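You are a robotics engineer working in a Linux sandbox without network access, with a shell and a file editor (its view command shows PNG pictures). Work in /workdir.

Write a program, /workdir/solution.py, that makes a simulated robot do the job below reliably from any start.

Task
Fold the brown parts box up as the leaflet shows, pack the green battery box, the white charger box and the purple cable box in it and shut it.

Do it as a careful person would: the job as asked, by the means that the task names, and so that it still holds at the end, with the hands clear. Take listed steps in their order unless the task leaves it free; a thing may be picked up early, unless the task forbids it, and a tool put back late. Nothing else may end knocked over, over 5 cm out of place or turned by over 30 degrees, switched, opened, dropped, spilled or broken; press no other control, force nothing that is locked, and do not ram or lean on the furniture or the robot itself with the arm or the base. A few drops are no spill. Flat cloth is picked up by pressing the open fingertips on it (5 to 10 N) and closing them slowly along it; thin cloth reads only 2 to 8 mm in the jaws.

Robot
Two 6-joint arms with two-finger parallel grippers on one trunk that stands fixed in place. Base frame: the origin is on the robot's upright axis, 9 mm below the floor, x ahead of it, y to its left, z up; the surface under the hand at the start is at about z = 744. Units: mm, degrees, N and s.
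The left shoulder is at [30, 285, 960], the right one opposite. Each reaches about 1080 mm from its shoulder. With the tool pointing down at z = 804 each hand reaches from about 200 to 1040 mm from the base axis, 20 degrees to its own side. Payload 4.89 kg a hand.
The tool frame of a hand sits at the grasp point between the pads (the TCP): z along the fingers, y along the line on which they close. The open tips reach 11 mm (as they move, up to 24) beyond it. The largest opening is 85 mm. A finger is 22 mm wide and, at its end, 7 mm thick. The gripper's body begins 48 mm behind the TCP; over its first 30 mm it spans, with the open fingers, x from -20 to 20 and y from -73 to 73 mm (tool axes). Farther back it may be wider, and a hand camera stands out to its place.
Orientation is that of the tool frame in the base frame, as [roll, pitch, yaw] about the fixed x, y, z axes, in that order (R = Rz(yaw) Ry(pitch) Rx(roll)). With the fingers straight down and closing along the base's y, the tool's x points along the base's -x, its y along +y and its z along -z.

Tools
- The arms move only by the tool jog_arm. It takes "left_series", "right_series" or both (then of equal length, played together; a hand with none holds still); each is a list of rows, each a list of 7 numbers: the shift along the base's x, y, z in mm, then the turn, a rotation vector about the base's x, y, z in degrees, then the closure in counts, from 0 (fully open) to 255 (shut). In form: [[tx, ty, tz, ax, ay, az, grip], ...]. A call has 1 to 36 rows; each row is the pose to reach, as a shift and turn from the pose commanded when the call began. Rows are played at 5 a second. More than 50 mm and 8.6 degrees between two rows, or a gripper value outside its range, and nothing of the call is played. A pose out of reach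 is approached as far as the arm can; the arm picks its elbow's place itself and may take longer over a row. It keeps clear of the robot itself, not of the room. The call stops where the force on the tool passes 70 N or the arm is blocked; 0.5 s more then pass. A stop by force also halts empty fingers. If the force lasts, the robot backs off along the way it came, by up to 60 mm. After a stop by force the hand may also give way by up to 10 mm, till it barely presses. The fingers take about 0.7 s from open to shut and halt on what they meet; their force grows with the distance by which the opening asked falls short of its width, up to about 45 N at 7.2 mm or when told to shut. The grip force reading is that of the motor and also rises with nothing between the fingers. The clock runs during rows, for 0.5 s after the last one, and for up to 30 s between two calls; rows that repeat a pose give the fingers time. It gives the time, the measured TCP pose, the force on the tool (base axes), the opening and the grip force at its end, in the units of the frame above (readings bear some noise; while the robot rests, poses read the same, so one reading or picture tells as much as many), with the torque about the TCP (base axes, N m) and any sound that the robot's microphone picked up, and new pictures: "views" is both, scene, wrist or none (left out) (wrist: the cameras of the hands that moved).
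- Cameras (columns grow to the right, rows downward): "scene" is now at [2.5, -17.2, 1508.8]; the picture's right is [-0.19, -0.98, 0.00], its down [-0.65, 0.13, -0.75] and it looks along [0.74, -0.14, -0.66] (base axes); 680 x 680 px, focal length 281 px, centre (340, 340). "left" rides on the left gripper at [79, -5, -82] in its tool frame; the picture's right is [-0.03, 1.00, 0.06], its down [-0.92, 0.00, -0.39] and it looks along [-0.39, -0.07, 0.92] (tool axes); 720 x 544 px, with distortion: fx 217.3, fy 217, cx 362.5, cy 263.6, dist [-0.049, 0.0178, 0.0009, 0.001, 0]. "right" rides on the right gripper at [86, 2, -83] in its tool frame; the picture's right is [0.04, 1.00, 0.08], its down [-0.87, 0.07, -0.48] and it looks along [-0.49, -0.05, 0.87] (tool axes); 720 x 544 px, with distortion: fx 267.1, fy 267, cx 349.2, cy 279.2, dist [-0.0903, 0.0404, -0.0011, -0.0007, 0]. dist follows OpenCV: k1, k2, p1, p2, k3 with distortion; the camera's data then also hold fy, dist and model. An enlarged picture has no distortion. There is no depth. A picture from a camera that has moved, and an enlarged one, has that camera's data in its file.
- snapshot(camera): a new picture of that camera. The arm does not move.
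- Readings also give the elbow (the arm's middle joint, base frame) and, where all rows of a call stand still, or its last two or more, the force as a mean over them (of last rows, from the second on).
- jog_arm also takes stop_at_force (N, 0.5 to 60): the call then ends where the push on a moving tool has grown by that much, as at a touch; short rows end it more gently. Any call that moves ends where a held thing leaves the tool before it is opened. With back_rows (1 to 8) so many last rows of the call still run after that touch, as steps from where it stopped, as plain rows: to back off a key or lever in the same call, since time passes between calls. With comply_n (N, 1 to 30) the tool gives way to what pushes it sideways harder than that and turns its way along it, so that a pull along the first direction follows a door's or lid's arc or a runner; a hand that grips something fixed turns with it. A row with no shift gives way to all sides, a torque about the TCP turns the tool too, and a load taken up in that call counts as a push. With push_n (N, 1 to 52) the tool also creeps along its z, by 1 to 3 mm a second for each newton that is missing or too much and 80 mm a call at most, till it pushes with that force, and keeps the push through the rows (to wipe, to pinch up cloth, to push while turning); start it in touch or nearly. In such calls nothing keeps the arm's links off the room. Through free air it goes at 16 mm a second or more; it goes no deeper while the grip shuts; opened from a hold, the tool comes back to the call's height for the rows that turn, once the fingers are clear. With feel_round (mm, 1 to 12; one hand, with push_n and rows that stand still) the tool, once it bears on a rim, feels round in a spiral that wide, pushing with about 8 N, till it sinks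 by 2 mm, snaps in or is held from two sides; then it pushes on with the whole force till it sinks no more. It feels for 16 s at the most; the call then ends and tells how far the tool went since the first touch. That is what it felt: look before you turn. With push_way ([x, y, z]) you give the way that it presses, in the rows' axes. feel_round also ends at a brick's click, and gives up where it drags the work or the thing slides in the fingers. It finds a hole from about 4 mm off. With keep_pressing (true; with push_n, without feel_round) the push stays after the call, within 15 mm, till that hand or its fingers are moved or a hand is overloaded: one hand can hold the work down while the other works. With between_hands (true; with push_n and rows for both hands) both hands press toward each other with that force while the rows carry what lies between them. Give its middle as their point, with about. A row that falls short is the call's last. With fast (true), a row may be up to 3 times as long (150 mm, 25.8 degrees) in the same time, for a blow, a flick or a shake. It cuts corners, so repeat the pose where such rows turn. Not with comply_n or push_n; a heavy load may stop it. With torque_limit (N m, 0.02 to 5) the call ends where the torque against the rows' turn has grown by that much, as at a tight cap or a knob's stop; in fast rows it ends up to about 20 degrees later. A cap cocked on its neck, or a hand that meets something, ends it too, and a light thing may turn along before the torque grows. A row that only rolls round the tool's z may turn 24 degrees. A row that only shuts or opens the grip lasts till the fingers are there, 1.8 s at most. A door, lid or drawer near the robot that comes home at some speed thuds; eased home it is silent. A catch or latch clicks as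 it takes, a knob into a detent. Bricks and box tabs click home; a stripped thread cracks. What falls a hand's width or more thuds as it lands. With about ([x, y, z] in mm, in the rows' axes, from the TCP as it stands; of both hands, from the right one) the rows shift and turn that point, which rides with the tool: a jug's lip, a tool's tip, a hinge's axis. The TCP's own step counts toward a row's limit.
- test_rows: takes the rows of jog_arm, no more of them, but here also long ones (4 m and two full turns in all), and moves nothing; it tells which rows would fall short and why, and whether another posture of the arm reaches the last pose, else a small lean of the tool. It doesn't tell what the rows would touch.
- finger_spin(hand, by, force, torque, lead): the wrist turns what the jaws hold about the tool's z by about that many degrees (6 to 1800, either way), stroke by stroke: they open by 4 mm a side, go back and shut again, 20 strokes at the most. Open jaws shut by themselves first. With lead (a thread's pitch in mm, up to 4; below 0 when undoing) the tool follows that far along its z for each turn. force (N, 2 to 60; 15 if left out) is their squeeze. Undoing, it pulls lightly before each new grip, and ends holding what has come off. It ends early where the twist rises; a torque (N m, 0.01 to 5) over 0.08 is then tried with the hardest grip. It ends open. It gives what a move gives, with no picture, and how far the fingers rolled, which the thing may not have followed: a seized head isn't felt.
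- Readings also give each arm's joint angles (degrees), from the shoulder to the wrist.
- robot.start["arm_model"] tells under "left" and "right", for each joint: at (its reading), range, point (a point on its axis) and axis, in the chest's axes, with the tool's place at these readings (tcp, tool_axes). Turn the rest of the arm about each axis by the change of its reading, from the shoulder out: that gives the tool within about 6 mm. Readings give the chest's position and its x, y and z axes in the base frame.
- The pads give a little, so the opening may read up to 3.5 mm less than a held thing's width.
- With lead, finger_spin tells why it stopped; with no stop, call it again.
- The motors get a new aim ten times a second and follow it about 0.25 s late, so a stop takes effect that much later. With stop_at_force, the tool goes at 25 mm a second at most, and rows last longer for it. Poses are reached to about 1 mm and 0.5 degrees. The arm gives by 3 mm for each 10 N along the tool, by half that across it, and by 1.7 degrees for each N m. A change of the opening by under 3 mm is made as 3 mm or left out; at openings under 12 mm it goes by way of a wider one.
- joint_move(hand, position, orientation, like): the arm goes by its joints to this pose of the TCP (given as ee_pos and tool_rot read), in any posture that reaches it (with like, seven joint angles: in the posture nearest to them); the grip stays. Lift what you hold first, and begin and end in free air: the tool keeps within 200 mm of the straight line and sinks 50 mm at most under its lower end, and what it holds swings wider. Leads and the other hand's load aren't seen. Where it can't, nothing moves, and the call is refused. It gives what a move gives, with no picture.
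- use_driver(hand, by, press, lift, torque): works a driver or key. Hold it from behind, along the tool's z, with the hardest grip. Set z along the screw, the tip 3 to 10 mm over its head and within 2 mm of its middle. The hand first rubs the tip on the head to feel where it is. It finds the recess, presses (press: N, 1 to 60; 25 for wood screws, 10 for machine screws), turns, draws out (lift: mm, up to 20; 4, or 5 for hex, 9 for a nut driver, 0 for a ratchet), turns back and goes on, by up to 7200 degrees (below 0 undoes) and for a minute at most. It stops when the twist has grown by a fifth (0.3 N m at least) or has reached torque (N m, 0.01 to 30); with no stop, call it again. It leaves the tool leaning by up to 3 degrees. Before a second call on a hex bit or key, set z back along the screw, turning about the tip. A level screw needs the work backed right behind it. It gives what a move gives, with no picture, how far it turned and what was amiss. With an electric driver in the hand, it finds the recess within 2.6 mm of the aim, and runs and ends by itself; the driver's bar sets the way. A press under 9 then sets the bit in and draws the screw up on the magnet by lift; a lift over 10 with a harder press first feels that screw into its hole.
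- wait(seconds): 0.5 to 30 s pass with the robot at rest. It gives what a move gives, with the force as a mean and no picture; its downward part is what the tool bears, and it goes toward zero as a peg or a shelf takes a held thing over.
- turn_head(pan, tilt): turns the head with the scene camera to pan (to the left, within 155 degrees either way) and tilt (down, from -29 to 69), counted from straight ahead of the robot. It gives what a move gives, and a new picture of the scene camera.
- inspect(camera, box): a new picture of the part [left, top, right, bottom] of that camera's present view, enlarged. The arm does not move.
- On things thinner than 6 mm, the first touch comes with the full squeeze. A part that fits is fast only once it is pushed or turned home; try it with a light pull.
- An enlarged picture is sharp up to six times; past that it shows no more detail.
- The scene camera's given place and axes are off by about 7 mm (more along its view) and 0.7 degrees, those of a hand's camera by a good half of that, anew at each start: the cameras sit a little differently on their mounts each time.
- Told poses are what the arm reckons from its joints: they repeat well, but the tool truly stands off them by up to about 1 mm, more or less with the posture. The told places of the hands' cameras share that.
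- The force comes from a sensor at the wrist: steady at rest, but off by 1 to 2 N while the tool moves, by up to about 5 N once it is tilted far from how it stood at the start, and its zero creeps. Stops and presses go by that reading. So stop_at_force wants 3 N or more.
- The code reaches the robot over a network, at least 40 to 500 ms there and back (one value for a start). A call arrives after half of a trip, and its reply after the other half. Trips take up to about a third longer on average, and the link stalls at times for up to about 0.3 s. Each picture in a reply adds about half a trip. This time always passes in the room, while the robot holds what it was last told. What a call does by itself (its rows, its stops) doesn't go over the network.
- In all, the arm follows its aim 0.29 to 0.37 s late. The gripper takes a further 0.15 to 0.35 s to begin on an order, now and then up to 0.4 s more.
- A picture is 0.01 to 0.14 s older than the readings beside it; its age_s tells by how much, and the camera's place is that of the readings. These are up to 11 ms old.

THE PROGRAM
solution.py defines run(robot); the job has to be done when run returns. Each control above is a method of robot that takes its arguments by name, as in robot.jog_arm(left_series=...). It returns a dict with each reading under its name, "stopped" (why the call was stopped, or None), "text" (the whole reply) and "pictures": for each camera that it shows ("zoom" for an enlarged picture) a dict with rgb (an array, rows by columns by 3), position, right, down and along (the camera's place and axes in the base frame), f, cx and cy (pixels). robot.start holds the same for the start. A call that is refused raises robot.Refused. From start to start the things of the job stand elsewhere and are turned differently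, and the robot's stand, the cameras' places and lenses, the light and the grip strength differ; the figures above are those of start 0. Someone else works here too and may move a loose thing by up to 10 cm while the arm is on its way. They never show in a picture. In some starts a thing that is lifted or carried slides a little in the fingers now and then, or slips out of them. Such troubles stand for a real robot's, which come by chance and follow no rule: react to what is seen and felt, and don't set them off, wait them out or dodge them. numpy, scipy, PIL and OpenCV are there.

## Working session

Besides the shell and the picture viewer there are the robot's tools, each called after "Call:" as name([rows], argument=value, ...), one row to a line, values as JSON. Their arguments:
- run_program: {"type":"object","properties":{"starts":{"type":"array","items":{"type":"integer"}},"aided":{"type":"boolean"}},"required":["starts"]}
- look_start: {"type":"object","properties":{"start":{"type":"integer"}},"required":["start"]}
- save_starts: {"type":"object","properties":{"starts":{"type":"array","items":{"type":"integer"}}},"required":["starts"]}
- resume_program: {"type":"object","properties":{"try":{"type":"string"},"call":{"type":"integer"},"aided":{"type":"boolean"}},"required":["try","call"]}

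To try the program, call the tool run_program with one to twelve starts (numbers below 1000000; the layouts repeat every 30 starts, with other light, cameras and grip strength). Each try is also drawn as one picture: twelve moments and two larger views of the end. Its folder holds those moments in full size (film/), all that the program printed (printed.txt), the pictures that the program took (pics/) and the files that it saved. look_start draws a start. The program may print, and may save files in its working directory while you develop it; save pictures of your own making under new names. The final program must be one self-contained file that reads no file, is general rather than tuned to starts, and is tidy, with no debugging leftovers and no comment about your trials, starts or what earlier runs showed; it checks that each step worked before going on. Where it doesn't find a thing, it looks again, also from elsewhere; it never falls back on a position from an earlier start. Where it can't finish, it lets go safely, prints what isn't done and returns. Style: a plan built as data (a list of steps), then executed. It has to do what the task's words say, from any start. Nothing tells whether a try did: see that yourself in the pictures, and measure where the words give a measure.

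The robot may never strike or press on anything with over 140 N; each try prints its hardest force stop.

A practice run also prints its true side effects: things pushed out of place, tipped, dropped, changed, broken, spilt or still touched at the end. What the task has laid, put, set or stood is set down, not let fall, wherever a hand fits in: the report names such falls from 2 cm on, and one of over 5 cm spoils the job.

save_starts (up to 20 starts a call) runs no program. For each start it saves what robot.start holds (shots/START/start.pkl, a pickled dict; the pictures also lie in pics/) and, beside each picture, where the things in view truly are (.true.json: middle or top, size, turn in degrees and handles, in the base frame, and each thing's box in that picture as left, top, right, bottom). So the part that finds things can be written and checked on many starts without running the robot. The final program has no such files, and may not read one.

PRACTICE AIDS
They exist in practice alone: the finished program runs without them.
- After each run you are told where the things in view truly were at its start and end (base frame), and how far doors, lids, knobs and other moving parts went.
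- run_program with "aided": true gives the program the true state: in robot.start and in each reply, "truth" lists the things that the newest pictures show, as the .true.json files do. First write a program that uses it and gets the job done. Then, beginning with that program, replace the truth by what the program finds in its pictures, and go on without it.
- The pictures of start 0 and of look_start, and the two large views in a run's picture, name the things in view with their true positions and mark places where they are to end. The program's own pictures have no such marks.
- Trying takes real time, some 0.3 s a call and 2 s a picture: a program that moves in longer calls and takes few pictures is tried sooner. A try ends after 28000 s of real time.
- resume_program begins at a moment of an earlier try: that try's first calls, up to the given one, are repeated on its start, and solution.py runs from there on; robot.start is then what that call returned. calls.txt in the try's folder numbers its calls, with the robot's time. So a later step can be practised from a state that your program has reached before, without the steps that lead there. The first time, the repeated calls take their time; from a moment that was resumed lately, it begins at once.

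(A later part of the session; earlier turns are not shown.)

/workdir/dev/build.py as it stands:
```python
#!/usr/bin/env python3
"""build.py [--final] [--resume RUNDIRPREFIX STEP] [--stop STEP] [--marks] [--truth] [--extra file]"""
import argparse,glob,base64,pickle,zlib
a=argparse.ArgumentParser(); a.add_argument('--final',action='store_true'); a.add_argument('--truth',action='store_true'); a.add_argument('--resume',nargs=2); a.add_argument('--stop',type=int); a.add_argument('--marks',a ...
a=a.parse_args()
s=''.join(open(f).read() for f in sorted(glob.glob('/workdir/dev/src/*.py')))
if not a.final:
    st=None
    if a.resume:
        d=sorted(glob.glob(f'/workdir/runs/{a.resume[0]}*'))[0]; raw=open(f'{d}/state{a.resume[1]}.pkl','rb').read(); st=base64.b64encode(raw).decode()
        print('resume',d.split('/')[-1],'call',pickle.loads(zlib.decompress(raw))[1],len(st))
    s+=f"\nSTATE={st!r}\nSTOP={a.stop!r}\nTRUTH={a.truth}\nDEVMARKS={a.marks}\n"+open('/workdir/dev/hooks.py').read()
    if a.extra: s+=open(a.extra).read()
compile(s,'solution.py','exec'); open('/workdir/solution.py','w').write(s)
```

Call:
run_program(starts=[152,148,182,153,154,155,158,159,164,167])

```text
start 152: the program ran to its end; ended at 858 s after 471 calls; force stops 0; side effects: none; picture: runs/049_start152/film.png
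truly, at the start (base frame, mm): brown parts box middle [820.0, 94.0, 744.0], turned 153.0 degrees; green battery box middle [1077.0, -461.0, 750.0], turned 130.0 degrees; brown parts box inside top [820.0, 93.0, 745.0], turned 153.0 degrees; white charger box middle [832.0, -312.0, 755.0], turned 4.0 degrees; purple cable box middle [915.0, 362.0, 752.0], turned 51.0 degrees; alcohol spray bottle middle [878.0, -532.0, 846.0], turned 162.0 degrees; brown parts box right back ear middle [660.0, 57.0, 744.0], turned to 0.0 degrees (shut 90.0, open 0.0); brown parts box right side middle [707.0, 151.0, 744.0], turned to 0.0 degrees (shut 90.0, open 0.0); brown parts box lid flap middle [682.0, -179.0, 744.0], turned to 0.0 degrees (shut 90.0, open 0.0); brown parts box right lid wing middle [620.0, -42.0, 744.0], turned to 0.0 degrees (shut 90.0, open 0.0); brown parts box right front ear middle [755.0, 246.0, 744.0], turned to -0.0 degrees (shut 90.0, open 0.0); brown parts box left lid wing middle [830.0, -148.0, 744.0], turned to 0.0 degrees (shut 90.0, open 0.0); brown parts box lid middle [727.0, -92.0, 744.0], turned to -0.0 degrees (shut 90.0, open 0.0); brown parts box back wall middle [773.0, -1.0, 744.0], turned to -0.0 degrees (shut 90.0, open 0.0)
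truly, at the end (base frame, mm): brown parts box wall top middle [741.0, 328.0, 796.0], turned to 89.5 degrees (shut 90.0, open 0.0); brown parts box front wall middle [741.0, 330.0, 770.0], turned to 89.5 degrees (shut 90.0, open 0.0); brown parts box inner wall middle [741.0, 325.0, 770.0], turned to 89.7 degrees (shut 90.0, open 0.0); brown parts box lid flap middle [742.0, 322.0, 771.0], turned to 87.2 degrees (shut 90.0, open 0.0); brown parts box right back ear middle [687.0, 166.0, 769.0], turned to 90.2 degrees (shut 90.0, open 0.0); brown parts box right lid wing middle [654.0, 238.0, 774.0], turned to 90.1 degrees (shut 90.0, open 0.0); brown parts box right side middle [650.0, 239.0, 770.0], turned to 90.0 degrees (shut 90.0, open 0.0); brown parts box lid middle [751.0, 246.0, 794.0], turned to 92.8 degrees (shut 90.0, open 0.0); brown parts box back wall middle [760.0, 171.0, 770.0], turned to 88.2 degrees (shut 90.0, open 0.0); brown parts box left side middle [851.0, 263.0, 770.0], turned to 89.3 degrees (shut 90.0, open 0.0)
truly, parts that move: brown parts box right back ear turns from 90 (shut) to 0 (open) degrees: 0 at the start, -21.8 to 171.4 on the way, 90.2 at the end; brown parts box right side turns from 90 (shut) to 0 (open) degrees: 0 at the start, 0 to 147.9 on the way, 90 at the end; brown parts box lid flap turns from 90 (shut) to 0 (open) degrees: 0 at the start, 0 to 99.9 on the way, 87.2 at the end; brown parts box right lid wing turns from 90 (shut) to 0 (open) degrees: 0 at the start, 0 to 167.9 on the way, 90.1 at the end; brown parts box right front ear turns from 90 (shut) to 0 (open) degrees: -0 at the start, -21.8 to 139.5 on the way, 89.6 at the end; brown parts box left lid wing turns from 90 (shut) to 0 (open) degrees: 0 at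 the start, 0 to 169.1 on the way, 92.9 at the end; brown parts box lid turns from 90 (shut) to 0 (open) degrees: -0 at the start, -2 to 92.8 on the way, 92.8 at the end; brown parts box back wall turns from 90 (shut) to 0 (open) degrees: -0 at the start, -0.1 to 90.5 on the way, 88.2 at the end
The carton is folded, packed and shut.

start 148: the program ran to its end; ended at 732 s after 392 calls; force stops 0; side effects: none; picture: runs/049_start148/film.png
truly, at the start (base frame, mm): brown parts box middle [758.0, 49.0, 731.0], turned 179.0 degrees; green battery box middle [787.0, 334.0, 739.0], turned 11.0 degrees; brown parts box inside top [758.0, 48.0, 732.0], turned 179.0 degrees; white charger box middle [681.0, -449.0, 741.0], turned 109.0 degrees; purple cable box middle [773.0, -392.0, 739.0], turned -149.0 degrees; brown parts box right front ear middle [634.0, 159.0, 731.0], turned to -0.0 degrees (shut 90.0, open 0.0); brown parts box right side middle [631.0, 52.0, 731.0], turned to 0.0 degrees (shut 90.0, open 0.0); brown parts box lid flap middle [751.0, -257.0, 731.0], turned to 0.0 degrees (shut 90.0, open 0.0); brown parts box right lid wing middle [635.0, -159.0, 731.0], turned to 0.0 degrees (shut 90.0, open 0.0); brown parts box inner wall middle [762.0, 211.0, 731.0], turned to -0.0 degrees (shut 90.0, open 0.0); brown parts box wall top middle [762.0, 183.0, 731.0], turned to -0.0 degrees (shut 90.0, open 0.0); brown parts box front wall middle [761.0, 155.0, 731.0], turned to -0.0 degrees (shut 90.0, open 0.0); brown parts box right back ear middle [629.0, -53.0, 731.0], turned to 0.0 degrees (shut 90.0, open 0.0); brown parts box lid middle [753.0, -159.0, 731.0], turned to 0.0 degrees (shut 90.0, open 0.0)
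truly, at the end (base frame, mm): brown parts box wall top middle [681.0, 184.0, 783.0], turned to 89.6 degrees (shut 90.0, open 0.0); brown parts box front wall middle [681.0, 186.0, 757.0], turned to 89.5 degrees (shut 90.0, open 0.0); brown parts box inner wall middle [681.0, 181.0, 758.0], turned to 89.6 degrees (shut 90.0, open 0.0); brown parts box lid flap middle [682.0, 178.0, 759.0], turned to 86.9 degrees (shut 90.0, open 0.0); brown parts box right lid wing middle [595.0, 92.0, 762.0], turned to 89.7 degrees (shut 90.0, open 0.0); brown parts box right side middle [591.0, 93.0, 757.0], turned to 89.3 degrees (shut 90.0, open 0.0); brown parts box lid middle [692.0, 102.0, 782.0], turned to 92.9 degrees (shut 90.0, open 0.0); brown parts box back wall middle [702.0, 27.0, 757.0], turned to 87.7 degrees (shut 90.0, open 0.0); brown parts box left side middle [792.0, 121.0, 757.0], turned to 89.3 degrees (shut 90.0, open 0.0)
truly, parts that move: brown parts box right front ear turns from 90 (shut) to 0 (open) degrees: -0 at the start, -19.4 to 140.2 on the way, 89.6 at the end; brown parts box right side turns from 90 (shut) to 0 (open) degrees: 0 at the start, 0 to 146.8 on the way, 89.3 at the end; brown parts box lid flap turns from 90 (shut) to 0 (open) degrees: 0 at the start, 0 to 99 on the way, 86.9 at the end; brown parts box right lid wing turns from 90 (shut) to 0 (open) degrees: 0 at the start, 0 to 167.7 on the way, 89.7 at the end; brown parts box inner wall turns from 90 (shut) to 0 (open) degrees: -0 at the start, -0 to 103 on the way, 89.6 at the end; brown parts box wall top turns from 90 (shut) to 0 (open) degrees: -0 at the start, -0 to 113.2 on the way, 89.6 at the end; brown parts box front wall turns from 90 (shut) to 0 (open) degrees: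 -0 at the start, -0 to 94.5 on the way, 89.5 at the end; brown parts box right back ear turns from 90 (shut) to 0 (open) degrees: 0 at the start, -19.3 to 170.9 on the way, 89.5 at the end
pack the green battery box: the fingers met something on their way down to the green battery box
The carton is folded, packed and shut.

start 182: the program ran to its end; ended at 784 s after 460 calls; force stops 0; side effects: none; picture: runs/049_start182/film.png
truly, at the start (base frame, mm): brown parts box middle [820.0, 93.0, 744.0], turned 153.0 degrees; green battery box middle [1077.0, -462.0, 750.0], turned 130.0 degrees; brown parts box inside top [820.0, 92.0, 745.0], turned 153.0 degrees; white charger box middle [832.0, -312.0, 755.0], turned 4.0 degrees; purple cable box middle [915.0, 361.0, 752.0], turned 51.0 degrees; brown parts box lid flap middle [682.0, -179.0, 744.0], turned to 0.0 degrees (shut 90.0, open 0.0); alcohol spray bottle middle [877.0, -532.0, 846.0], turned 162.0 degrees; brown parts box lid middle [727.0, -92.0, 744.0], turned to -0.0 degrees (shut 90.0, open 0.0); brown parts box right side middle [707.0, 151.0, 744.0], turned to 0.0 degrees (shut 90.0, open 0.0); brown parts box right back ear middle [660.0, 57.0, 744.0], turned to 0.0 degrees (shut 90.0, open 0.0); brown parts box left lid wing middle [830.0, -148.0, 744.0], turned to 0.0 degrees (shut 90.0, open 0.0); brown parts box right lid wing middle [620.0, -42.0, 744.0], turned to 0.0 degrees (shut 90.0, open 0.0); brown parts box right front ear middle [755.0, 246.0, 744.0], turned to -0.0 degrees (shut 90.0, open 0.0); brown parts box back wall middle [773.0, -1.0, 744.0], turned to -0.0 degrees (shut 90.0, open 0.0)
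truly, at the end (base frame, mm): brown parts box wall top middle [739.0, 342.0, 796.0], turned to 88.8 degrees (shut 90.0, open 0.0); brown parts box front wall middle [738.0, 344.0, 770.0], turned to 89.5 degrees (shut 90.0, open 0.0); brown parts box inner wall middle [739.0, 339.0, 770.0], turned to 90.4 degrees (shut 90.0, open 0.0); brown parts box lid flap middle [739.0, 336.0, 772.0], turned to 87.0 degrees (shut 90.0, open 0.0); brown parts box right lid wing middle [651.0, 251.0, 774.0], turned to 89.8 degrees (shut 90.0, open 0.0); brown parts box right side middle [648.0, 253.0, 770.0], turned to 89.5 degrees (shut 90.0, open 0.0); brown parts box lid middle [749.0, 259.0, 795.0], turned to 92.9 degrees (shut 90.0, open 0.0); brown parts box right back ear middle [684.0, 179.0, 770.0], turned to 89.5 degrees (shut 90.0, open 0.0); brown parts box back wall middle [758.0, 185.0, 770.0], turned to 87.7 degrees (shut 90.0, open 0.0); brown parts box left side middle [849.0, 277.0, 770.0], turned to 89.3 degrees (shut 90.0, open 0.0)
truly, parts that move: brown parts box lid flap turns from 90 (shut) to 0 (open) degrees: 0 at the start, 0 to 98.4 on the way, 87 at the end; brown parts box lid turns from 90 (shut) to 0 (open) degrees: -0 at the start, -1.9 to 92.9 on the way, 92.9 at the end; brown parts box right side turns from 90 (shut) to 0 (open) degrees: 0 at the start, 0 to 146.6 on the way, 89.5 at the end; brown parts box right back ear turns from 90 (shut) to 0 (open) degrees: 0 at the start, -18.7 to 171.1 on the way, 89.5 at the end; brown parts box left lid wing turns from 90 (shut) to 0 (open) degrees: 0 at the start, 0 to 169.2 on the way, 89.4 at the end; brown parts box right lid wing turns from 90 (shut) to 0 (open) degrees: 0 at the start, 0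 to 166.1 on the way, 89.8 at the end; brown parts box right front ear turns from 90 (shut) to 0 (open) degrees: -0 at the start, -18.8 to 139.2 on the way, 89.6 at the end; brown parts box back wall turns from 90 (shut) to 0 (open) degrees: -0 at the start, -0.1 to 90.5 on the way, 87.7 at the end
pack the white charger box: the fingers met something on their way down to the white charger box
The carton is folded, packed and shut.

start 153: the program ran to its end; ended at 677 s after 359 calls; force stops 0; side effects: none; picture: runs/049_start153/film.png
truly, at the start (base frame, mm): brown parts box middle [826.0, -64.0, 742.0], turned -173.0 degrees; green battery box middle [844.0, 216.0, 749.0], turned -155.0 degrees; brown parts box inside top [826.0, -66.0, 743.0], turned -173.0 degrees; white charger box middle [843.0, -464.0, 754.0], turned 13.0 degrees; purple cable box middle [737.0, -468.0, 750.0], turned -109.0 degrees; brown parts box right lid wing middle [733.0, -288.0, 742.0], turned to 0.0 degrees (shut 90.0, open 0.0); brown parts box right front ear middle [688.0, 27.0, 742.0], turned to -0.0 degrees (shut 90.0, open 0.0); brown parts box inner wall middle [808.0, 97.0, 742.0], turned to -0.0 degrees (shut 90.0, open 0.0); brown parts box right back ear middle [712.0, -183.0, 742.0], turned to 0.0 degrees (shut 90.0, open 0.0); brown parts box wall top middle [811.0, 69.0, 742.0], turned to -0.0 degrees (shut 90.0, open 0.0); brown parts box front wall middle [814.0, 41.0, 742.0], turned to -0.0 degrees (shut 90.0, open 0.0); brown parts box right side middle [700.0, -79.0, 742.0], turned to 0.0 degrees (shut 90.0, open 0.0); brown parts box lid middle [850.0, -271.0, 742.0], turned to 0.0 degrees (shut 90.0, open 0.0); brown parts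 box lid flap middle [861.0, -368.0, 742.0], turned to 0.0 degrees (shut 90.0, open 0.0); brown parts box back wall middle [838.0, -169.0, 742.0], turned to -0.0 degrees (shut 90.0, open 0.0); brown parts box left front ear middle [940.0, 56.0, 742.0], turned to -0.0 degrees (shut 90.0, open 0.0)
truly, at the end (base frame, mm): brown parts box middle [826.0, -64.0, 742.0], turned -173.0 degrees; green battery box middle [839.0, 365.0, 749.0], turned -155.0 degrees; brown parts box inside top [826.0, -66.0, 743.0], turned -173.0 degrees; white charger box middle [843.0, -464.0, 754.0], turned 13.0 degrees; purple cable box middle [737.0, -468.0, 750.0], turned -109.0 degrees; brown parts box right back ear middle [712.0, -183.0, 742.0], turned to 0.0 degrees (shut 90.0, open 0.0); brown parts box right side middle [700.0, -79.0, 742.0], turned to 0.0 degrees (shut 90.0, open 0.0); brown parts box right lid wing middle [733.0, -288.0, 742.0], turned to 0.0 degrees (shut 90.0, open 0.0); brown parts box right front ear middle [688.0, 27.0, 742.0], turned to 0.0 degrees (shut 90.0, open 0.0); brown parts box back wall middle [838.0, -169.0, 742.0], turned to -0.0 degrees (shut 90.0, open 0.0); brown parts box lid middle [850.0, -271.0, 742.0], turned to 0.0 degrees (shut 90.0, open 0.0); brown parts box front wall middle [814.0, 41.0, 742.0], turned to 0.0 degrees (shut 90.0, open 0.0); brown parts box wall top middle [811.0, 69.0, 742.0], turned to -0.0 degrees (shut 90.0, open 0.0); brown parts box lid flap middle [861.0, -368.0, 742.0], turned to 0.0 degrees (shut 90.0, open 0.0); brown parts box inner wall middle [808.0, 97.0, 742.0], turned to -0.0 degrees (shut 90.0, open 0.0); brown parts box left back ear middle [964.0, -154.0, 742.0], turned to 0.0 degrees (shut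 90.0, open 0.0)
truly, parts that move: brown parts box right lid wing turns from 90 (shut) to 0 (open) degrees: 0 at the start, 0 to 0 on the way, 0 at the end; brown parts box right front ear turns from 90 (shut) to 0 (open) degrees: -0 at the start, -0 to -0 on the way, 0 at the end; brown parts box inner wall turns from 90 (shut) to 0 (open) degrees: -0 at the start, -0 to -0 on the way, -0 at the end; brown parts box right back ear turns from 90 (shut) to 0 (open) degrees: 0 at the start, 0 to 0 on the way, 0 at the end; brown parts box wall top turns from 90 (shut) to 0 (open) degrees: -0 at the start, -0 to -0 on the way, -0 at the end; brown parts box front wall turns from 90 (shut) to 0 (open) degrees: -0 at the start, -0 to -0 on the way, 0 at the end; brown parts box right side turns from 90 (shut) to 0 (open) degrees: 0 at the start, 0 to 0 on the way, 0 at the end; brown parts box lid turns from 90 (shut) to 0 (open) degrees: 0 at the start, 0 to 0 on the way, 0 at the end
clear the way to the bench's edge: the boxes still lie in the way
clear the way to the bench's edge: the boxes still lie in the way
clear the way to the bench's edge: the boxes still lie in the way
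Not done: clear the way to the bench's edge; slide the blank there; clear the room round it; break the far side's crease; fold the near side up; fold the far side up; turn the near front ear in; turn the far front ear in; break the inner wall's creases; fold the front wall up; roll the inner wall over the ears; press its tabs home till they click; turn the near back ear in; turn the far back ear in; fold the back wall up; fold the far wing; fold the flap; fold the near wing; stand the carton on the bench; pack the green battery box; pack the white charger box; pack the purple cable box; see that all three lie in the carton; shut the lid with its wings and flap inside

start 154: the program ran to its end; ended at 814 s after 427 calls; force stops 0; side effects: none; picture: runs/049_start154/film.png
truly, at the start (base frame, mm): brown parts box middle [787.0, -104.0, 742.0], turned -145.0 degrees; green battery box middle [820.0, 207.0, 749.0], turned 153.0 degrees; brown parts box inside top [788.0, -105.0, 743.0], turned -145.0 degrees; white charger box middle [710.0, -389.0, 754.0], turned 6.0 degrees; purple cable box middle [746.0, -630.0, 749.0], turned -78.0 degrees; brown parts box inner wall middle [695.0, 29.0, 742.0], turned to -0.0 degrees (shut 90.0, open 0.0); brown parts box wall top middle [711.0, 6.0, 742.0], turned to -0.0 degrees (shut 90.0, open 0.0); brown parts box front wall middle [727.0, -17.0, 742.0], turned to -0.0 degrees (shut 90.0, open 0.0); brown parts box left front ear middle [831.0, 55.0, 742.0], turned to -0.0 degrees (shut 90.0, open 0.0); brown parts box right front ear middle [622.0, -88.0, 742.0], turned to -0.0 degrees (shut 90.0, open 0.0); brown parts box left side middle [892.0, -32.0, 742.0], turned to 0.0 degrees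 (shut 90.0, open 0.0); brown parts box right side middle [682.0, -176.0, 742.0], turned to 0.0 degrees (shut 90.0, open 0.0); brown parts box right back ear middle [742.0, -263.0, 742.0], turned to 0.0 degrees (shut 90.0, open 0.0)
truly, at the end (base frame, mm): brown parts box middle [765.0, 108.0, 742.0], turned -177.0 degrees; brown parts box wall top middle [761.0, 186.0, 794.0], turned to 89.7 degrees (shut 90.0, open 0.0); brown parts box front wall middle [761.0, 188.0, 768.0], turned to 89.5 degrees (shut 90.0, open 0.0); brown parts box inner wall middle [761.0, 183.0, 768.0], turned to 89.5 degrees (shut 90.0, open 0.0); brown parts box lid flap middle [761.0, 180.0, 769.0], turned to 86.5 degrees (shut 90.0, open 0.0); brown parts box right lid wing middle [668.0, 101.0, 772.0], turned to 90.1 degrees (shut 90.0, open 0.0); brown parts box right side middle [664.0, 103.0, 768.0], turned to 89.8 degrees (shut 90.0, open 0.0); brown parts box right back ear middle [696.0, 27.0, 768.0], turned to 89.5 degrees (shut 90.0, open 0.0); brown parts box lid middle [765.0, 103.0, 792.0], turned to 93.4 degrees (shut 90.0, open 0.0); brown parts box back wall middle [769.0, 28.0, 768.0], turned to 87.7 degrees (shut 90.0, open 0.0); brown parts box left side middle [866.0, 113.0, 768.0], turned to 89.4 degrees (shut 90.0, open 0.0)
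truly, parts that move: brown parts box inner wall turns from 90 (shut) to 0 (open) degrees: -0 at the start, -0 to 94.2 on the way, 89.5 at the end; brown parts box wall top turns from 90 (shut) to 0 (open) degrees: -0 at the start, -0 to 115 on the way, 89.7 at the end; brown parts box front wall turns from 90 (shut) to 0 (open) degrees: -0 at the start, -0 to 95.1 on the way, 89.5 at the end; brown parts box left front ear turns from 90 (shut) to 0 (open) degrees: -0 at the start, -27.7 to 137.8 on the way, 89.6 at the end; brown parts box right front ear turns from 90 (shut) to 0 (open) degrees: -0 at the start, -19 to 142.3 on the way, 89.6 at the end; brown parts box left side turns from 90 (shut) to 0 (open) degrees: 0 at the start, 0 to 150.3 on the way, 89.4 at the end; brown parts box right side turns from 90 (shut) to 0 (open) degrees: 0 at the start, 0 to 146.6 on the way, 89.8 at the end; brown parts box right back ear turns from 90 (shut) to 0 (open) degrees: 0 at the start, -18.9 to 172 on the way, 89.5 at the end
pack the purple cable box: the jaws did not meet the purple cable box
The carton is folded, packed and shut.

start 155: the program ran to its end; ended at 995 s after 570 calls; force stops 0; side effects: none; picture: runs/049_start155/film.png
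truly, at the start (base frame, mm): brown parts box middle [796.0, 9.0, 741.0], turned -165.0 degrees; green battery box middle [746.0, 343.0, 749.0], turned -22.0 degrees; brown parts box inside top [796.0, 8.0, 742.0], turned -165.0 degrees; white charger box middle [1094.0, -364.0, 752.0], turned 103.0 degrees; purple cable box middle [882.0, -463.0, 750.0], turned -119.0 degrees; brown parts box right front ear middle [646.0, 79.0, 741.0], turned to -0.0 degrees (shut 90.0, open 0.0); brown parts box inner wall middle [754.0, 165.0, 741.0], turned to -0.0 degrees (shut 90.0, open 0.0); brown parts box right lid wing middle [737.0, -226.0, 741.0], turned to 0.0 degrees (shut 90.0, open 0.0); brown parts box wall top middle [762.0, 138.0, 741.0], turned to -0.0 degrees (shut 90.0, open 0.0); brown parts box front wall middle [769.0, 111.0, 741.0], turned to -0.0 degrees (shut 90.0, open 0.0); brown parts box right side middle [673.0, -24.0, 741.0], turned to 0.0 degrees (shut 90.0, open 0.0); brown parts box right back ear middle [701.0, -125.0, 741.0], turned to 0.0 degrees (shut 90.0, open 0.0); brown parts box lid flap middle [875.0, -287.0, 741.0], turned to 0.0 degrees (shut 90.0, open 0.0); brown parts box lid middle [850.0, -192.0, 741.0], turned to 0.0 degrees (shut 90.0, open 0.0); brown parts box left front ear middle [891.0, 144.0, 741.0], turned to -0.0 degrees (shut 90.0, open 0.0)
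truly, at the end (base frame, mm): brown parts box wall top middle [774.0, 169.0, 793.0], turned to 88.4 degrees (shut 90.0, open 0.0); brown parts box front wall middle [774.0, 171.0, 767.0], turned to 89.5 degrees (shut 90.0, open 0.0); brown parts box inner wall middle [775.0, 166.0, 768.0], turned to 90.8 degrees (shut 90.0, open 0.0); brown parts box lid flap middle [775.0, 163.0, 768.0], turned to 86.5 degrees (shut 90.0, open 0.0); brown parts box right side middle [684.0, 80.0, 767.0], turned to 89.4 degrees (shut 90.0, open 0.0); brown parts box right lid wing middle [688.0, 78.0, 771.0], turned to 90.1 degrees (shut 90.0, open 0.0); brown parts box right back ear middle [721.0, 6.0, 767.0], turned to 89.6 degrees (shut 90.0, open 0.0); brown parts box lid middle [785.0, 87.0, 792.0], turned to 93.4 degrees (shut 90.0, open 0.0); brown parts box back wall middle [794.0, 12.0, 767.0], turned to 87.8 degrees (shut 90.0, open 0.0); brown parts box left side middle [885.0, 105.0, 767.0], turned to 89.4 degrees (shut 90.0, open 0.0)
truly, parts that move: brown parts box right front ear turns from 90 (shut) to 0 (open) degrees: -0 at the start, -17.3 to 139.1 on the way, 89.6 at the end; brown parts box inner wall turns from 90 (shut) to 0 (open) degrees: -0 at the start, -0 to 105.9 on the way, 90.8 at the end; brown parts box right lid wing turns from 90 (shut) to 0 (open) degrees: 0 at the start, 0 to 166.7 on the way, 90.1 at the end; brown parts box wall top turns from 90 (shut) to 0 (open) degrees: -0 at the start, -0 to 112.9 on the way, 88.4 at the end; brown parts box front wall turns from 90 (shut) to 0 (open) degrees: -0 at the start, -0 to 94.5 on the way, 89.5 at the end; brown parts box right side turns from 90 (shut) to 0 (open) degrees: 0 at the start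, 0 to 146 on the way, 89.4 at the end; brown parts box right back ear turns from 90 (shut) to 0 (open) degrees: 0 at the start, -17.3 to 171.2 on the way, 89.6 at the end; brown parts box lid flap turns from 90 (shut) to 0 (open) degrees: 0 at the start, 0 to 97.5 on the way, 86.5 at the end
pack the white charger box: the white charger box could not be made out from near by
The carton is folded, packed and shut.

start 158: the program ran to its end; ended at 793 s after 400 calls; force stops 0; side effects: none; picture: runs/049_start158/film.png
truly, at the start (base frame, mm): brown parts box middle [804.0, -107.0, 731.0], turned 158.0 degrees; green battery box middle [800.0, 237.0, 739.0], turned 4.0 degrees; brown parts box inside top [804.0, -108.0, 732.0], turned 158.0 degrees; white charger box middle [841.0, -463.0, 742.0], turned 92.0 degrees; purple cable box middle [891.0, -636.0, 739.0], turned -13.0 degrees; brown parts box lid flap middle [689.0, -390.0, 731.0], turned to 0.0 degrees (shut 90.0, open 0.0); brown parts box right lid wing middle [616.0, -258.0, 731.0], turned to 0.0 degrees (shut 90.0, open 0.0); brown parts box lid middle [726.0, -299.0, 731.0], turned to -0.0 degrees (shut 90.0, open 0.0); brown parts box right side middle [687.0, -59.0, 731.0], turned to 0.0 degrees (shut 90.0, open 0.0); brown parts box right front ear middle [727.0, 40.0, 731.0], turned to -0.0 degrees (shut 90.0, open 0.0); brown parts box right back ear middle [648.0, -156.0, 731.0], turned to 0.0 degrees (shut 90.0, open 0.0); brown parts box back wall middle [765.0, -205.0, 731.0], turned to -0.0 degrees (shut 90.0, open 0.0); brown parts box left lid wing middle [834.0, -347.0, 731.0], turned to 0.0 degrees (shut 90.0, open 0.0); brown parts box front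 wall middle [844.0, -9.0, 731.0], turned to -0.0 degrees (shut 90.0, open 0.0); brown parts box wall top middle [855.0, 17.0, 731.0], turned to -0.0 degrees (shut 90.0, open 0.0); brown parts box inner wall middle [866.0, 43.0, 731.0], turned to -0.0 degrees (shut 90.0, open 0.0)
truly, at the end (base frame, mm): brown parts box wall top middle [804.0, 187.0, 783.0], turned to 88.4 degrees (shut 90.0, open 0.0); brown parts box front wall middle [804.0, 189.0, 757.0], turned to 89.5 degrees (shut 90.0, open 0.0); brown parts box inner wall middle [804.0, 184.0, 758.0], turned to 90.8 degrees (shut 90.0, open 0.0); brown parts box lid flap middle [804.0, 181.0, 761.0], turned to 87.3 degrees (shut 90.0, open 0.0); brown parts box right lid wing middle [707.0, 107.0, 762.0], turned to 89.9 degrees (shut 90.0, open 0.0); brown parts box right side middle [703.0, 109.0, 757.0], turned to 89.7 degrees (shut 90.0, open 0.0); brown parts box right back ear middle [731.0, 32.0, 757.0], turned to 89.5 degrees (shut 90.0, open 0.0); brown parts box lid middle [804.0, 104.0, 783.0], turned to 92.6 degrees (shut 90.0, open 0.0); brown parts box back wall middle [805.0, 29.0, 757.0], turned to 87.7 degrees (shut 90.0, open 0.0); brown parts box left side middle [906.0, 110.0, 757.0], turned to 89.3 degrees (shut 90.0, open 0.0); alcohol spray bottle middle [1069.0, 320.0, 834.0], turned -140.0 degrees
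truly, parts that move: brown parts box lid flap turns from 90 (shut) to 0 (open) degrees: 0 at the start, 0 to 98.6 on the way, 87.3 at the end; brown parts box right lid wing turns from 90 (shut) to 0 (open) degrees: 0 at the start, 0 to 166.2 on the way, 89.9 at the end; brown parts box lid turns from 90 (shut) to 0 (open) degrees: -0 at the start, -1.8 to 92.6 on the way, 92.6 at the end; brown parts box right side turns from 90 (shut) to 0 (open) degrees: 0 at the start, 0 to 145.6 on the way, 89.7 at the end; brown parts box right front ear turns from 90 (shut) to 0 (open) degrees: -0 at the start, -15.9 to 140.1 on the way, 89.6 at the end; brown parts box right back ear turns from 90 (shut) to 0 (open) degrees: 0 at the start, -15.8 to 172 on the way, 89.5 at the end; brown parts box back wall turns from 90 (shut) to 0 (open) degrees: -0 at the start, -0.1 to 90.5 on the way, 87.7 at the end; brown parts box left lid wing turns from 90 (shut) to 0 (open) degrees: 0 at the start, 0 to 169.9 on the way, 90.6 at the end
The carton is folded, packed and shut.

start 159: the program ran to its end; ended at 788 s after 423 calls; force stops 0; side effects: none; picture: runs/049_start159/film.png
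truly, at the start (base frame, mm): brown parts box middle [846.0, -173.0, 728.0], turned 161.0 degrees; green battery box middle [885.0, 150.0, 736.0], turned -101.0 degrees; brown parts box inside top [846.0, -174.0, 729.0], turned 161.0 degrees; white charger box middle [971.0, -508.0, 740.0], turned -154.0 degrees; purple cable box middle [642.0, -520.0, 737.0], turned 75.0 degrees; brown parts box right lid wing middle [665.0, -333.0, 728.0], turned to 0.0 degrees (shut 90.0, open 0.0); brown parts box right front ear middle [762.0, -30.0, 728.0], turned to -0.0 degrees (shut 90.0, open 0.0); brown parts box right back ear middle [692.0, -230.0, 728.0], turned to 0.0 degrees (shut 90.0, open 0.0); brown parts box right side middle [726.0, -131.0, 728.0], turned to 0.0 degrees (shut 90.0, open 0.0); brown parts box lid flap middle [745.0, -461.0, 728.0], turned to 0.0 degrees (shut 90.0, open 0.0); brown parts box lid middle [778.0, -369.0, 728.0], turned to 0.0 degrees (shut 90.0, open 0.0); brown parts box back wall middle [811.0, -272.0, 728.0], turned to -0.0 degrees (shut 90.0, open 0.0); brown parts box inner wall middle [900.0, -20.0, 728.0], turned to -0.0 degrees (shut 90.0, open 0.0); brown parts box wall top middle [890.0, -46.0, 728.0], turned to -0.0 degrees (shut 90.0, open 0.0); brown parts box front wall middle [881.0, -73.0, 728.0], turned to -0.0 degrees (shut 90.0, open 0.0)
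truly, at the end (base frame, mm): brown parts box wall top middle [728.0, 193.0, 781.0], turned to 88.5 degrees (shut 90.0, open 0.0); brown parts box front wall middle [728.0, 195.0, 755.0], turned to 89.5 degrees (shut 90.0, open 0.0); brown parts box inner wall middle [728.0, 190.0, 755.0], turned to 90.7 degrees (shut 90.0, open 0.0); brown parts box lid flap middle [728.0, 187.0, 757.0], turned to 86.9 degrees (shut 90.0, open 0.0); brown parts box right back ear middle [661.0, 35.0, 755.0], turned to 89.5 degrees (shut 90.0, open 0.0); brown parts box right lid wing middle [634.0, 109.0, 759.0], turned to 90.1 degrees (shut 90.0, open 0.0); brown parts box right side middle [630.0, 111.0, 755.0], turned to 89.3 degrees (shut 90.0, open 0.0); brown parts box lid middle [731.0, 110.0, 780.0], turned to 93.0 degrees (shut 90.0, open 0.0); brown parts box back wall middle [734.0, 35.0, 755.0], turned to 87.7 degrees (shut 90.0, open 0.0); brown parts box left side middle [832.0, 119.0, 755.0], turned to 89.3 degrees (shut 90.0, open 0.0)
truly, parts that move: brown parts box right lid wing turns from 90 (shut) to 0 (open) degrees: 0 at the start, 0 to 167.9 on the way, 90.1 at the end; brown parts box right front ear turns from 90 (shut) to 0 (open) degrees: -0 at the start, -24.8 to 139.4 on the way, 89.6 at the end; brown parts box right back ear turns from 90 (shut) to 0 (open) degrees: 0 at the start, -24.8 to 169.7 on the way, 89.5 at the end; brown parts box right side turns from 90 (shut) to 0 (open) degrees: 0 at the start, 0 to 148.9 on the way, 89.3 at the end; brown parts box lid flap turns from 90 (shut) to 0 (open) degrees: 0 at the start, 0 to 99.7 on the way, 86.9 at the end; brown parts box lid turns from 90 (shut) to 0 (open) degrees: 0 at the start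, -2 to 93 on the way, 93 at the end; brown parts box back wall turns from 90 (shut) to 0 (open) degrees: -0 at the start, -0.4 to 90.5 on the way, 87.7 at the end; brown parts box inner wall turns from 90 (shut) to 0 (open) degrees: -0 at the start, -0 to 105.9 on the way, 90.7 at the end
The carton is folded, packed and shut.

start 164: the program ran to its end; ended at 649 s after 372 calls; force stops 0; side effects: none; picture: runs/049_start164/film.png
truly, at the start (base frame, mm): brown parts box middle [780.0, 15.0, 738.0], turned -155.0 degrees; green battery box middle [794.0, -425.0, 746.0], turned -151.0 degrees; brown parts box inside top [780.0, 14.0, 739.0], turned -155.0 degrees; white charger box middle [938.0, -345.0, 749.0], turned 139.0 degrees; purple cable box middle [708.0, 353.0, 747.0], turned -27.0 degrees; brown parts box right back ear middle [709.0, -133.0, 738.0], turned to 0.0 degrees (shut 90.0, open 0.0); brown parts box right lid wing middle [762.0, -226.0, 738.0], turned to 0.0 degrees (shut 90.0, open 0.0); brown parts box inner wall middle [712.0, 162.0, 738.0], turned to -0.0 degrees (shut 90.0, open 0.0); brown parts box right side middle [665.0, -38.0, 738.0], turned to 0.0 degrees (shut 90.0, open 0.0); brown parts box wall top middle [723.0, 137.0, 738.0], turned to -0.0 degrees (shut 90.0, open 0.0); brown parts box front wall middle [735.0, 111.0, 738.0], turned to -0.0 degrees (shut 90.0, open 0.0); brown parts box right front ear middle [620.0, 59.0, 738.0], turned to -0.0 degrees (shut 90.0, open 0.0); brown parts box left front ear middle [850.0, 165.0, 738.0], turned to -0.0 degrees (shut 90.0, open 0.0); brown parts box back wall middle [824.0, -80.0, 738.0], turned to -0.0 degrees (shut 90.0, open 0.0);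 brown parts box lid middle [867.0, -173.0, 738.0], turned to 0.0 degrees (shut 90.0, open 0.0); brown parts box lid flap middle [909.0, -262.0, 738.0], turned to 0.0 degrees (shut 90.0, open 0.0)
truly, at the end (base frame, mm): brown parts box wall top middle [739.0, 192.0, 790.0], turned to 88.7 degrees (shut 90.0, open 0.0); brown parts box front wall middle [739.0, 194.0, 764.0], turned to 89.5 degrees (shut 90.0, open 0.0); brown parts box inner wall middle [740.0, 189.0, 765.0], turned to 90.5 degrees (shut 90.0, open 0.0); brown parts box lid flap middle [740.0, 185.0, 766.0], turned to 86.9 degrees (shut 90.0, open 0.0); brown parts box right lid wing middle [651.0, 101.0, 769.0], turned to 89.7 degrees (shut 90.0, open 0.0); brown parts box right side middle [648.0, 103.0, 764.0], turned to 89.3 degrees (shut 90.0, open 0.0); brown parts box right back ear middle [684.0, 29.0, 764.0], turned to 89.6 degrees (shut 90.0, open 0.0); brown parts box lid middle [749.0, 109.0, 789.0], turned to 93.0 degrees (shut 90.0, open 0.0); brown parts box back wall middle [757.0, 35.0, 764.0], turned to 87.7 degrees (shut 90.0, open 0.0); brown parts box left side middle [849.0, 126.0, 764.0], turned to 89.3 degrees (shut 90.0, open 0.0); alcohol spray bottle middle [911.0, 506.0, 841.0], turned 161.0 degrees
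truly, parts that move: brown parts box right back ear turns from 90 (shut) to 0 (open) degrees: 0 at the start, -18.6 to 171.6 on the way, 89.6 at the end; brown parts box right lid wing turns from 90 (shut) to 0 (open) degrees: 0 at the start, 0 to 166.1 on the way, 89.7 at the end; brown parts box inner wall turns from 90 (shut) to 0 (open) degrees: -0 at the start, -0 to 105.9 on the way, 90.5 at the end; brown parts box right side turns from 90 (shut) to 0 (open) degrees: 0 at the start, 0 to 146.5 on the way, 89.3 at the end; brown parts box wall top turns from 90 (shut) to 0 (open) degrees: -0 at the start, -0 to 114.2 on the way, 88.7 at the end; brown parts box front wall turns from 90 (shut) to 0 (open) degrees: -0 at the start, -0 to 95 on the way, 89.5 at the end; brown parts box right front ear turns from 90 (shut) to 0 (open) degrees: -0 at the start, -18.6 to 139.5 on the way, 89.6 at the end; brown parts box left front ear turns from 90 (shut) to 0 (open) degrees: -0 at the start, -25.2 to 137.3 on the way, 89.6 at the end
The carton is folded, packed and shut.

start 167: the program ran to its end; ended at 670 s after 389 calls; force stops 0; side effects: none; picture: runs/049_start167/film.png
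truly, at the start (base frame, mm): brown parts box middle [818.0, 33.0, 734.0], turned 169.0 degrees; green battery box middle [787.0, 293.0, 741.0], turned 98.0 degrees; brown parts box inside top [818.0, 32.0, 735.0], turned 169.0 degrees; white charger box middle [697.0, -475.0, 746.0], turned -175.0 degrees; purple cable box middle [755.0, -436.0, 742.0], turned -178.0 degrees; brown parts box lid flap middle [761.0, -268.0, 734.0], turned to 0.0 degrees (shut 90.0, open 0.0); brown parts box right side middle [693.0, 56.0, 734.0], turned to 0.0 degrees (shut 90.0, open 0.0); brown parts box right front ear middle [713.0, 161.0, 734.0], turned to -0.0 degrees (shut 90.0, open 0.0); brown parts box right lid wing middle [663.0, -153.0, 734.0], turned to 0.0 degrees (shut 90.0, open 0.0); brown parts box right back ear middle [674.0, -47.0, 734.0], turned to 0.0 degrees (shut 90.0, open 0.0); brown parts box lid middle [779.0, -171.0, 734.0], turned to 0.0 degrees (shut 90.0, open 0.0); brown parts box front wall middle [837.0, 137.0, 734.0], turned to -0.0 degrees (shut 90.0, open 0.0); brown parts box wall top middle [843.0, 165.0, 734.0], turned to -0.0 degrees (shut 90.0, open 0.0); brown parts box inner wall middle [848.0, 192.0, 734.0], turned to -0.0 degrees (shut 90.0, open 0.0)
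truly, at the end (base frame, mm): brown parts box wall top middle [727.0, 172.0, 786.0], turned to 89.0 degrees (shut 90.0, open 0.0); brown parts box front wall middle [727.0, 174.0, 760.0], turned to 89.5 degrees (shut 90.0, open 0.0); brown parts box inner wall middle [727.0, 169.0, 761.0], turned to 90.2 degrees (shut 90.0, open 0.0); brown parts box lid flap middle [727.0, 165.0, 761.0], turned to 86.6 degrees (shut 90.0, open 0.0); brown parts box right side middle [629.0, 90.0, 760.0], turned to 89.9 degrees (shut 90.0, open 0.0); brown parts box right lid wing middle [633.0, 88.0, 764.0], turned to 90.2 degrees (shut 90.0, open 0.0); brown parts box lid middle [730.0, 89.0, 785.0], turned to 93.3 degrees (shut 90.0, open 0.0); brown parts box back wall middle [734.0, 14.0, 760.0], turned to 87.7 degrees (shut 90.0, open 0.0); brown parts box left side middle [831.0, 98.0, 760.0], turned to 89.4 degrees (shut 90.0, open 0.0)
truly, parts that move: brown parts box lid flap turns from 90 (shut) to 0 (open) degrees: 0 at the start, 0 to 98 on the way, 86.6 at the end; brown parts box right side turns from 90 (shut) to 0 (open) degrees: 0 at the start, 0 to 146.7 on the way, 89.9 at the end; brown parts box right front ear turns from 90 (shut) to 0 (open) degrees: -0 at the start, -18.9 to 139.4 on the way, 89.6 at the end; brown parts box right lid wing turns from 90 (shut) to 0 (open) degrees: 0 at the start, 0 to 169.2 on the way, 90.2 at the end; brown parts box right back ear turns from 90 (shut) to 0 (open) degrees: 0 at the start, -18.9 to 170 on the way, 89.5 at the end; brown parts box lid turns from 90 (shut) to 0 (open) degrees: 0 at the start, -2 to 93.3 on the way, 93.3 at the end; brown parts box front wall turns from 90 (shut) to 0 (open) degrees: -0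 at the start, -0 to 94.7 on the way, 89.5 at the end; brown parts box wall top turns from 90 (shut) to 0 (open) degrees: -0 at the start, -0 to 113.3 on the way, 89 at the end
The carton is folded, packed and shut.
```

```bash
cd /workdir/dev; cp -r src src_v049; for d in ../runs/049*; do echo "$(basename $d): $(cut -c1-130 $d/printed.txt | tr '\n' '|')"; done
```

```text
049_start148: pack the green battery box: the fingers met something on their way down to the green battery box|The carton is folded, packed and shut.|
049_start152: The carton is folded, packed and shut.|
049_start153: clear the way to the bench's edge: the boxes still lie in the way|clear the way to the bench's edge: the boxes still lie in the way|clear the way to the bench's edge: the boxes still lie in the way|Not done: clear the way to the bench's edge; slide the blank there; clear the room round it; break the far side's crease; fold the|
049_start154: pack the purple cable box: the jaws did not meet the purple cable box|The carton is folded, packed and shut.|
049_start155: pack the white charger box: the white charger box could not be made out from near by|The carton is folded, packed and shut.|
049_start158: The carton is folded, packed and shut.|
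049_start159: The carton is folded, packed and shut.|
049_start164: The carton is folded, packed and shut.|
049_start167: The carton is folded, packed and shut.|
049_start182: pack the white charger box: the fingers met something on their way down to the white charger box|The carton is folded, packed and shut.|
```

```bash
cd /workdir/dev; python3 build.py
```

```text
(no output)
```

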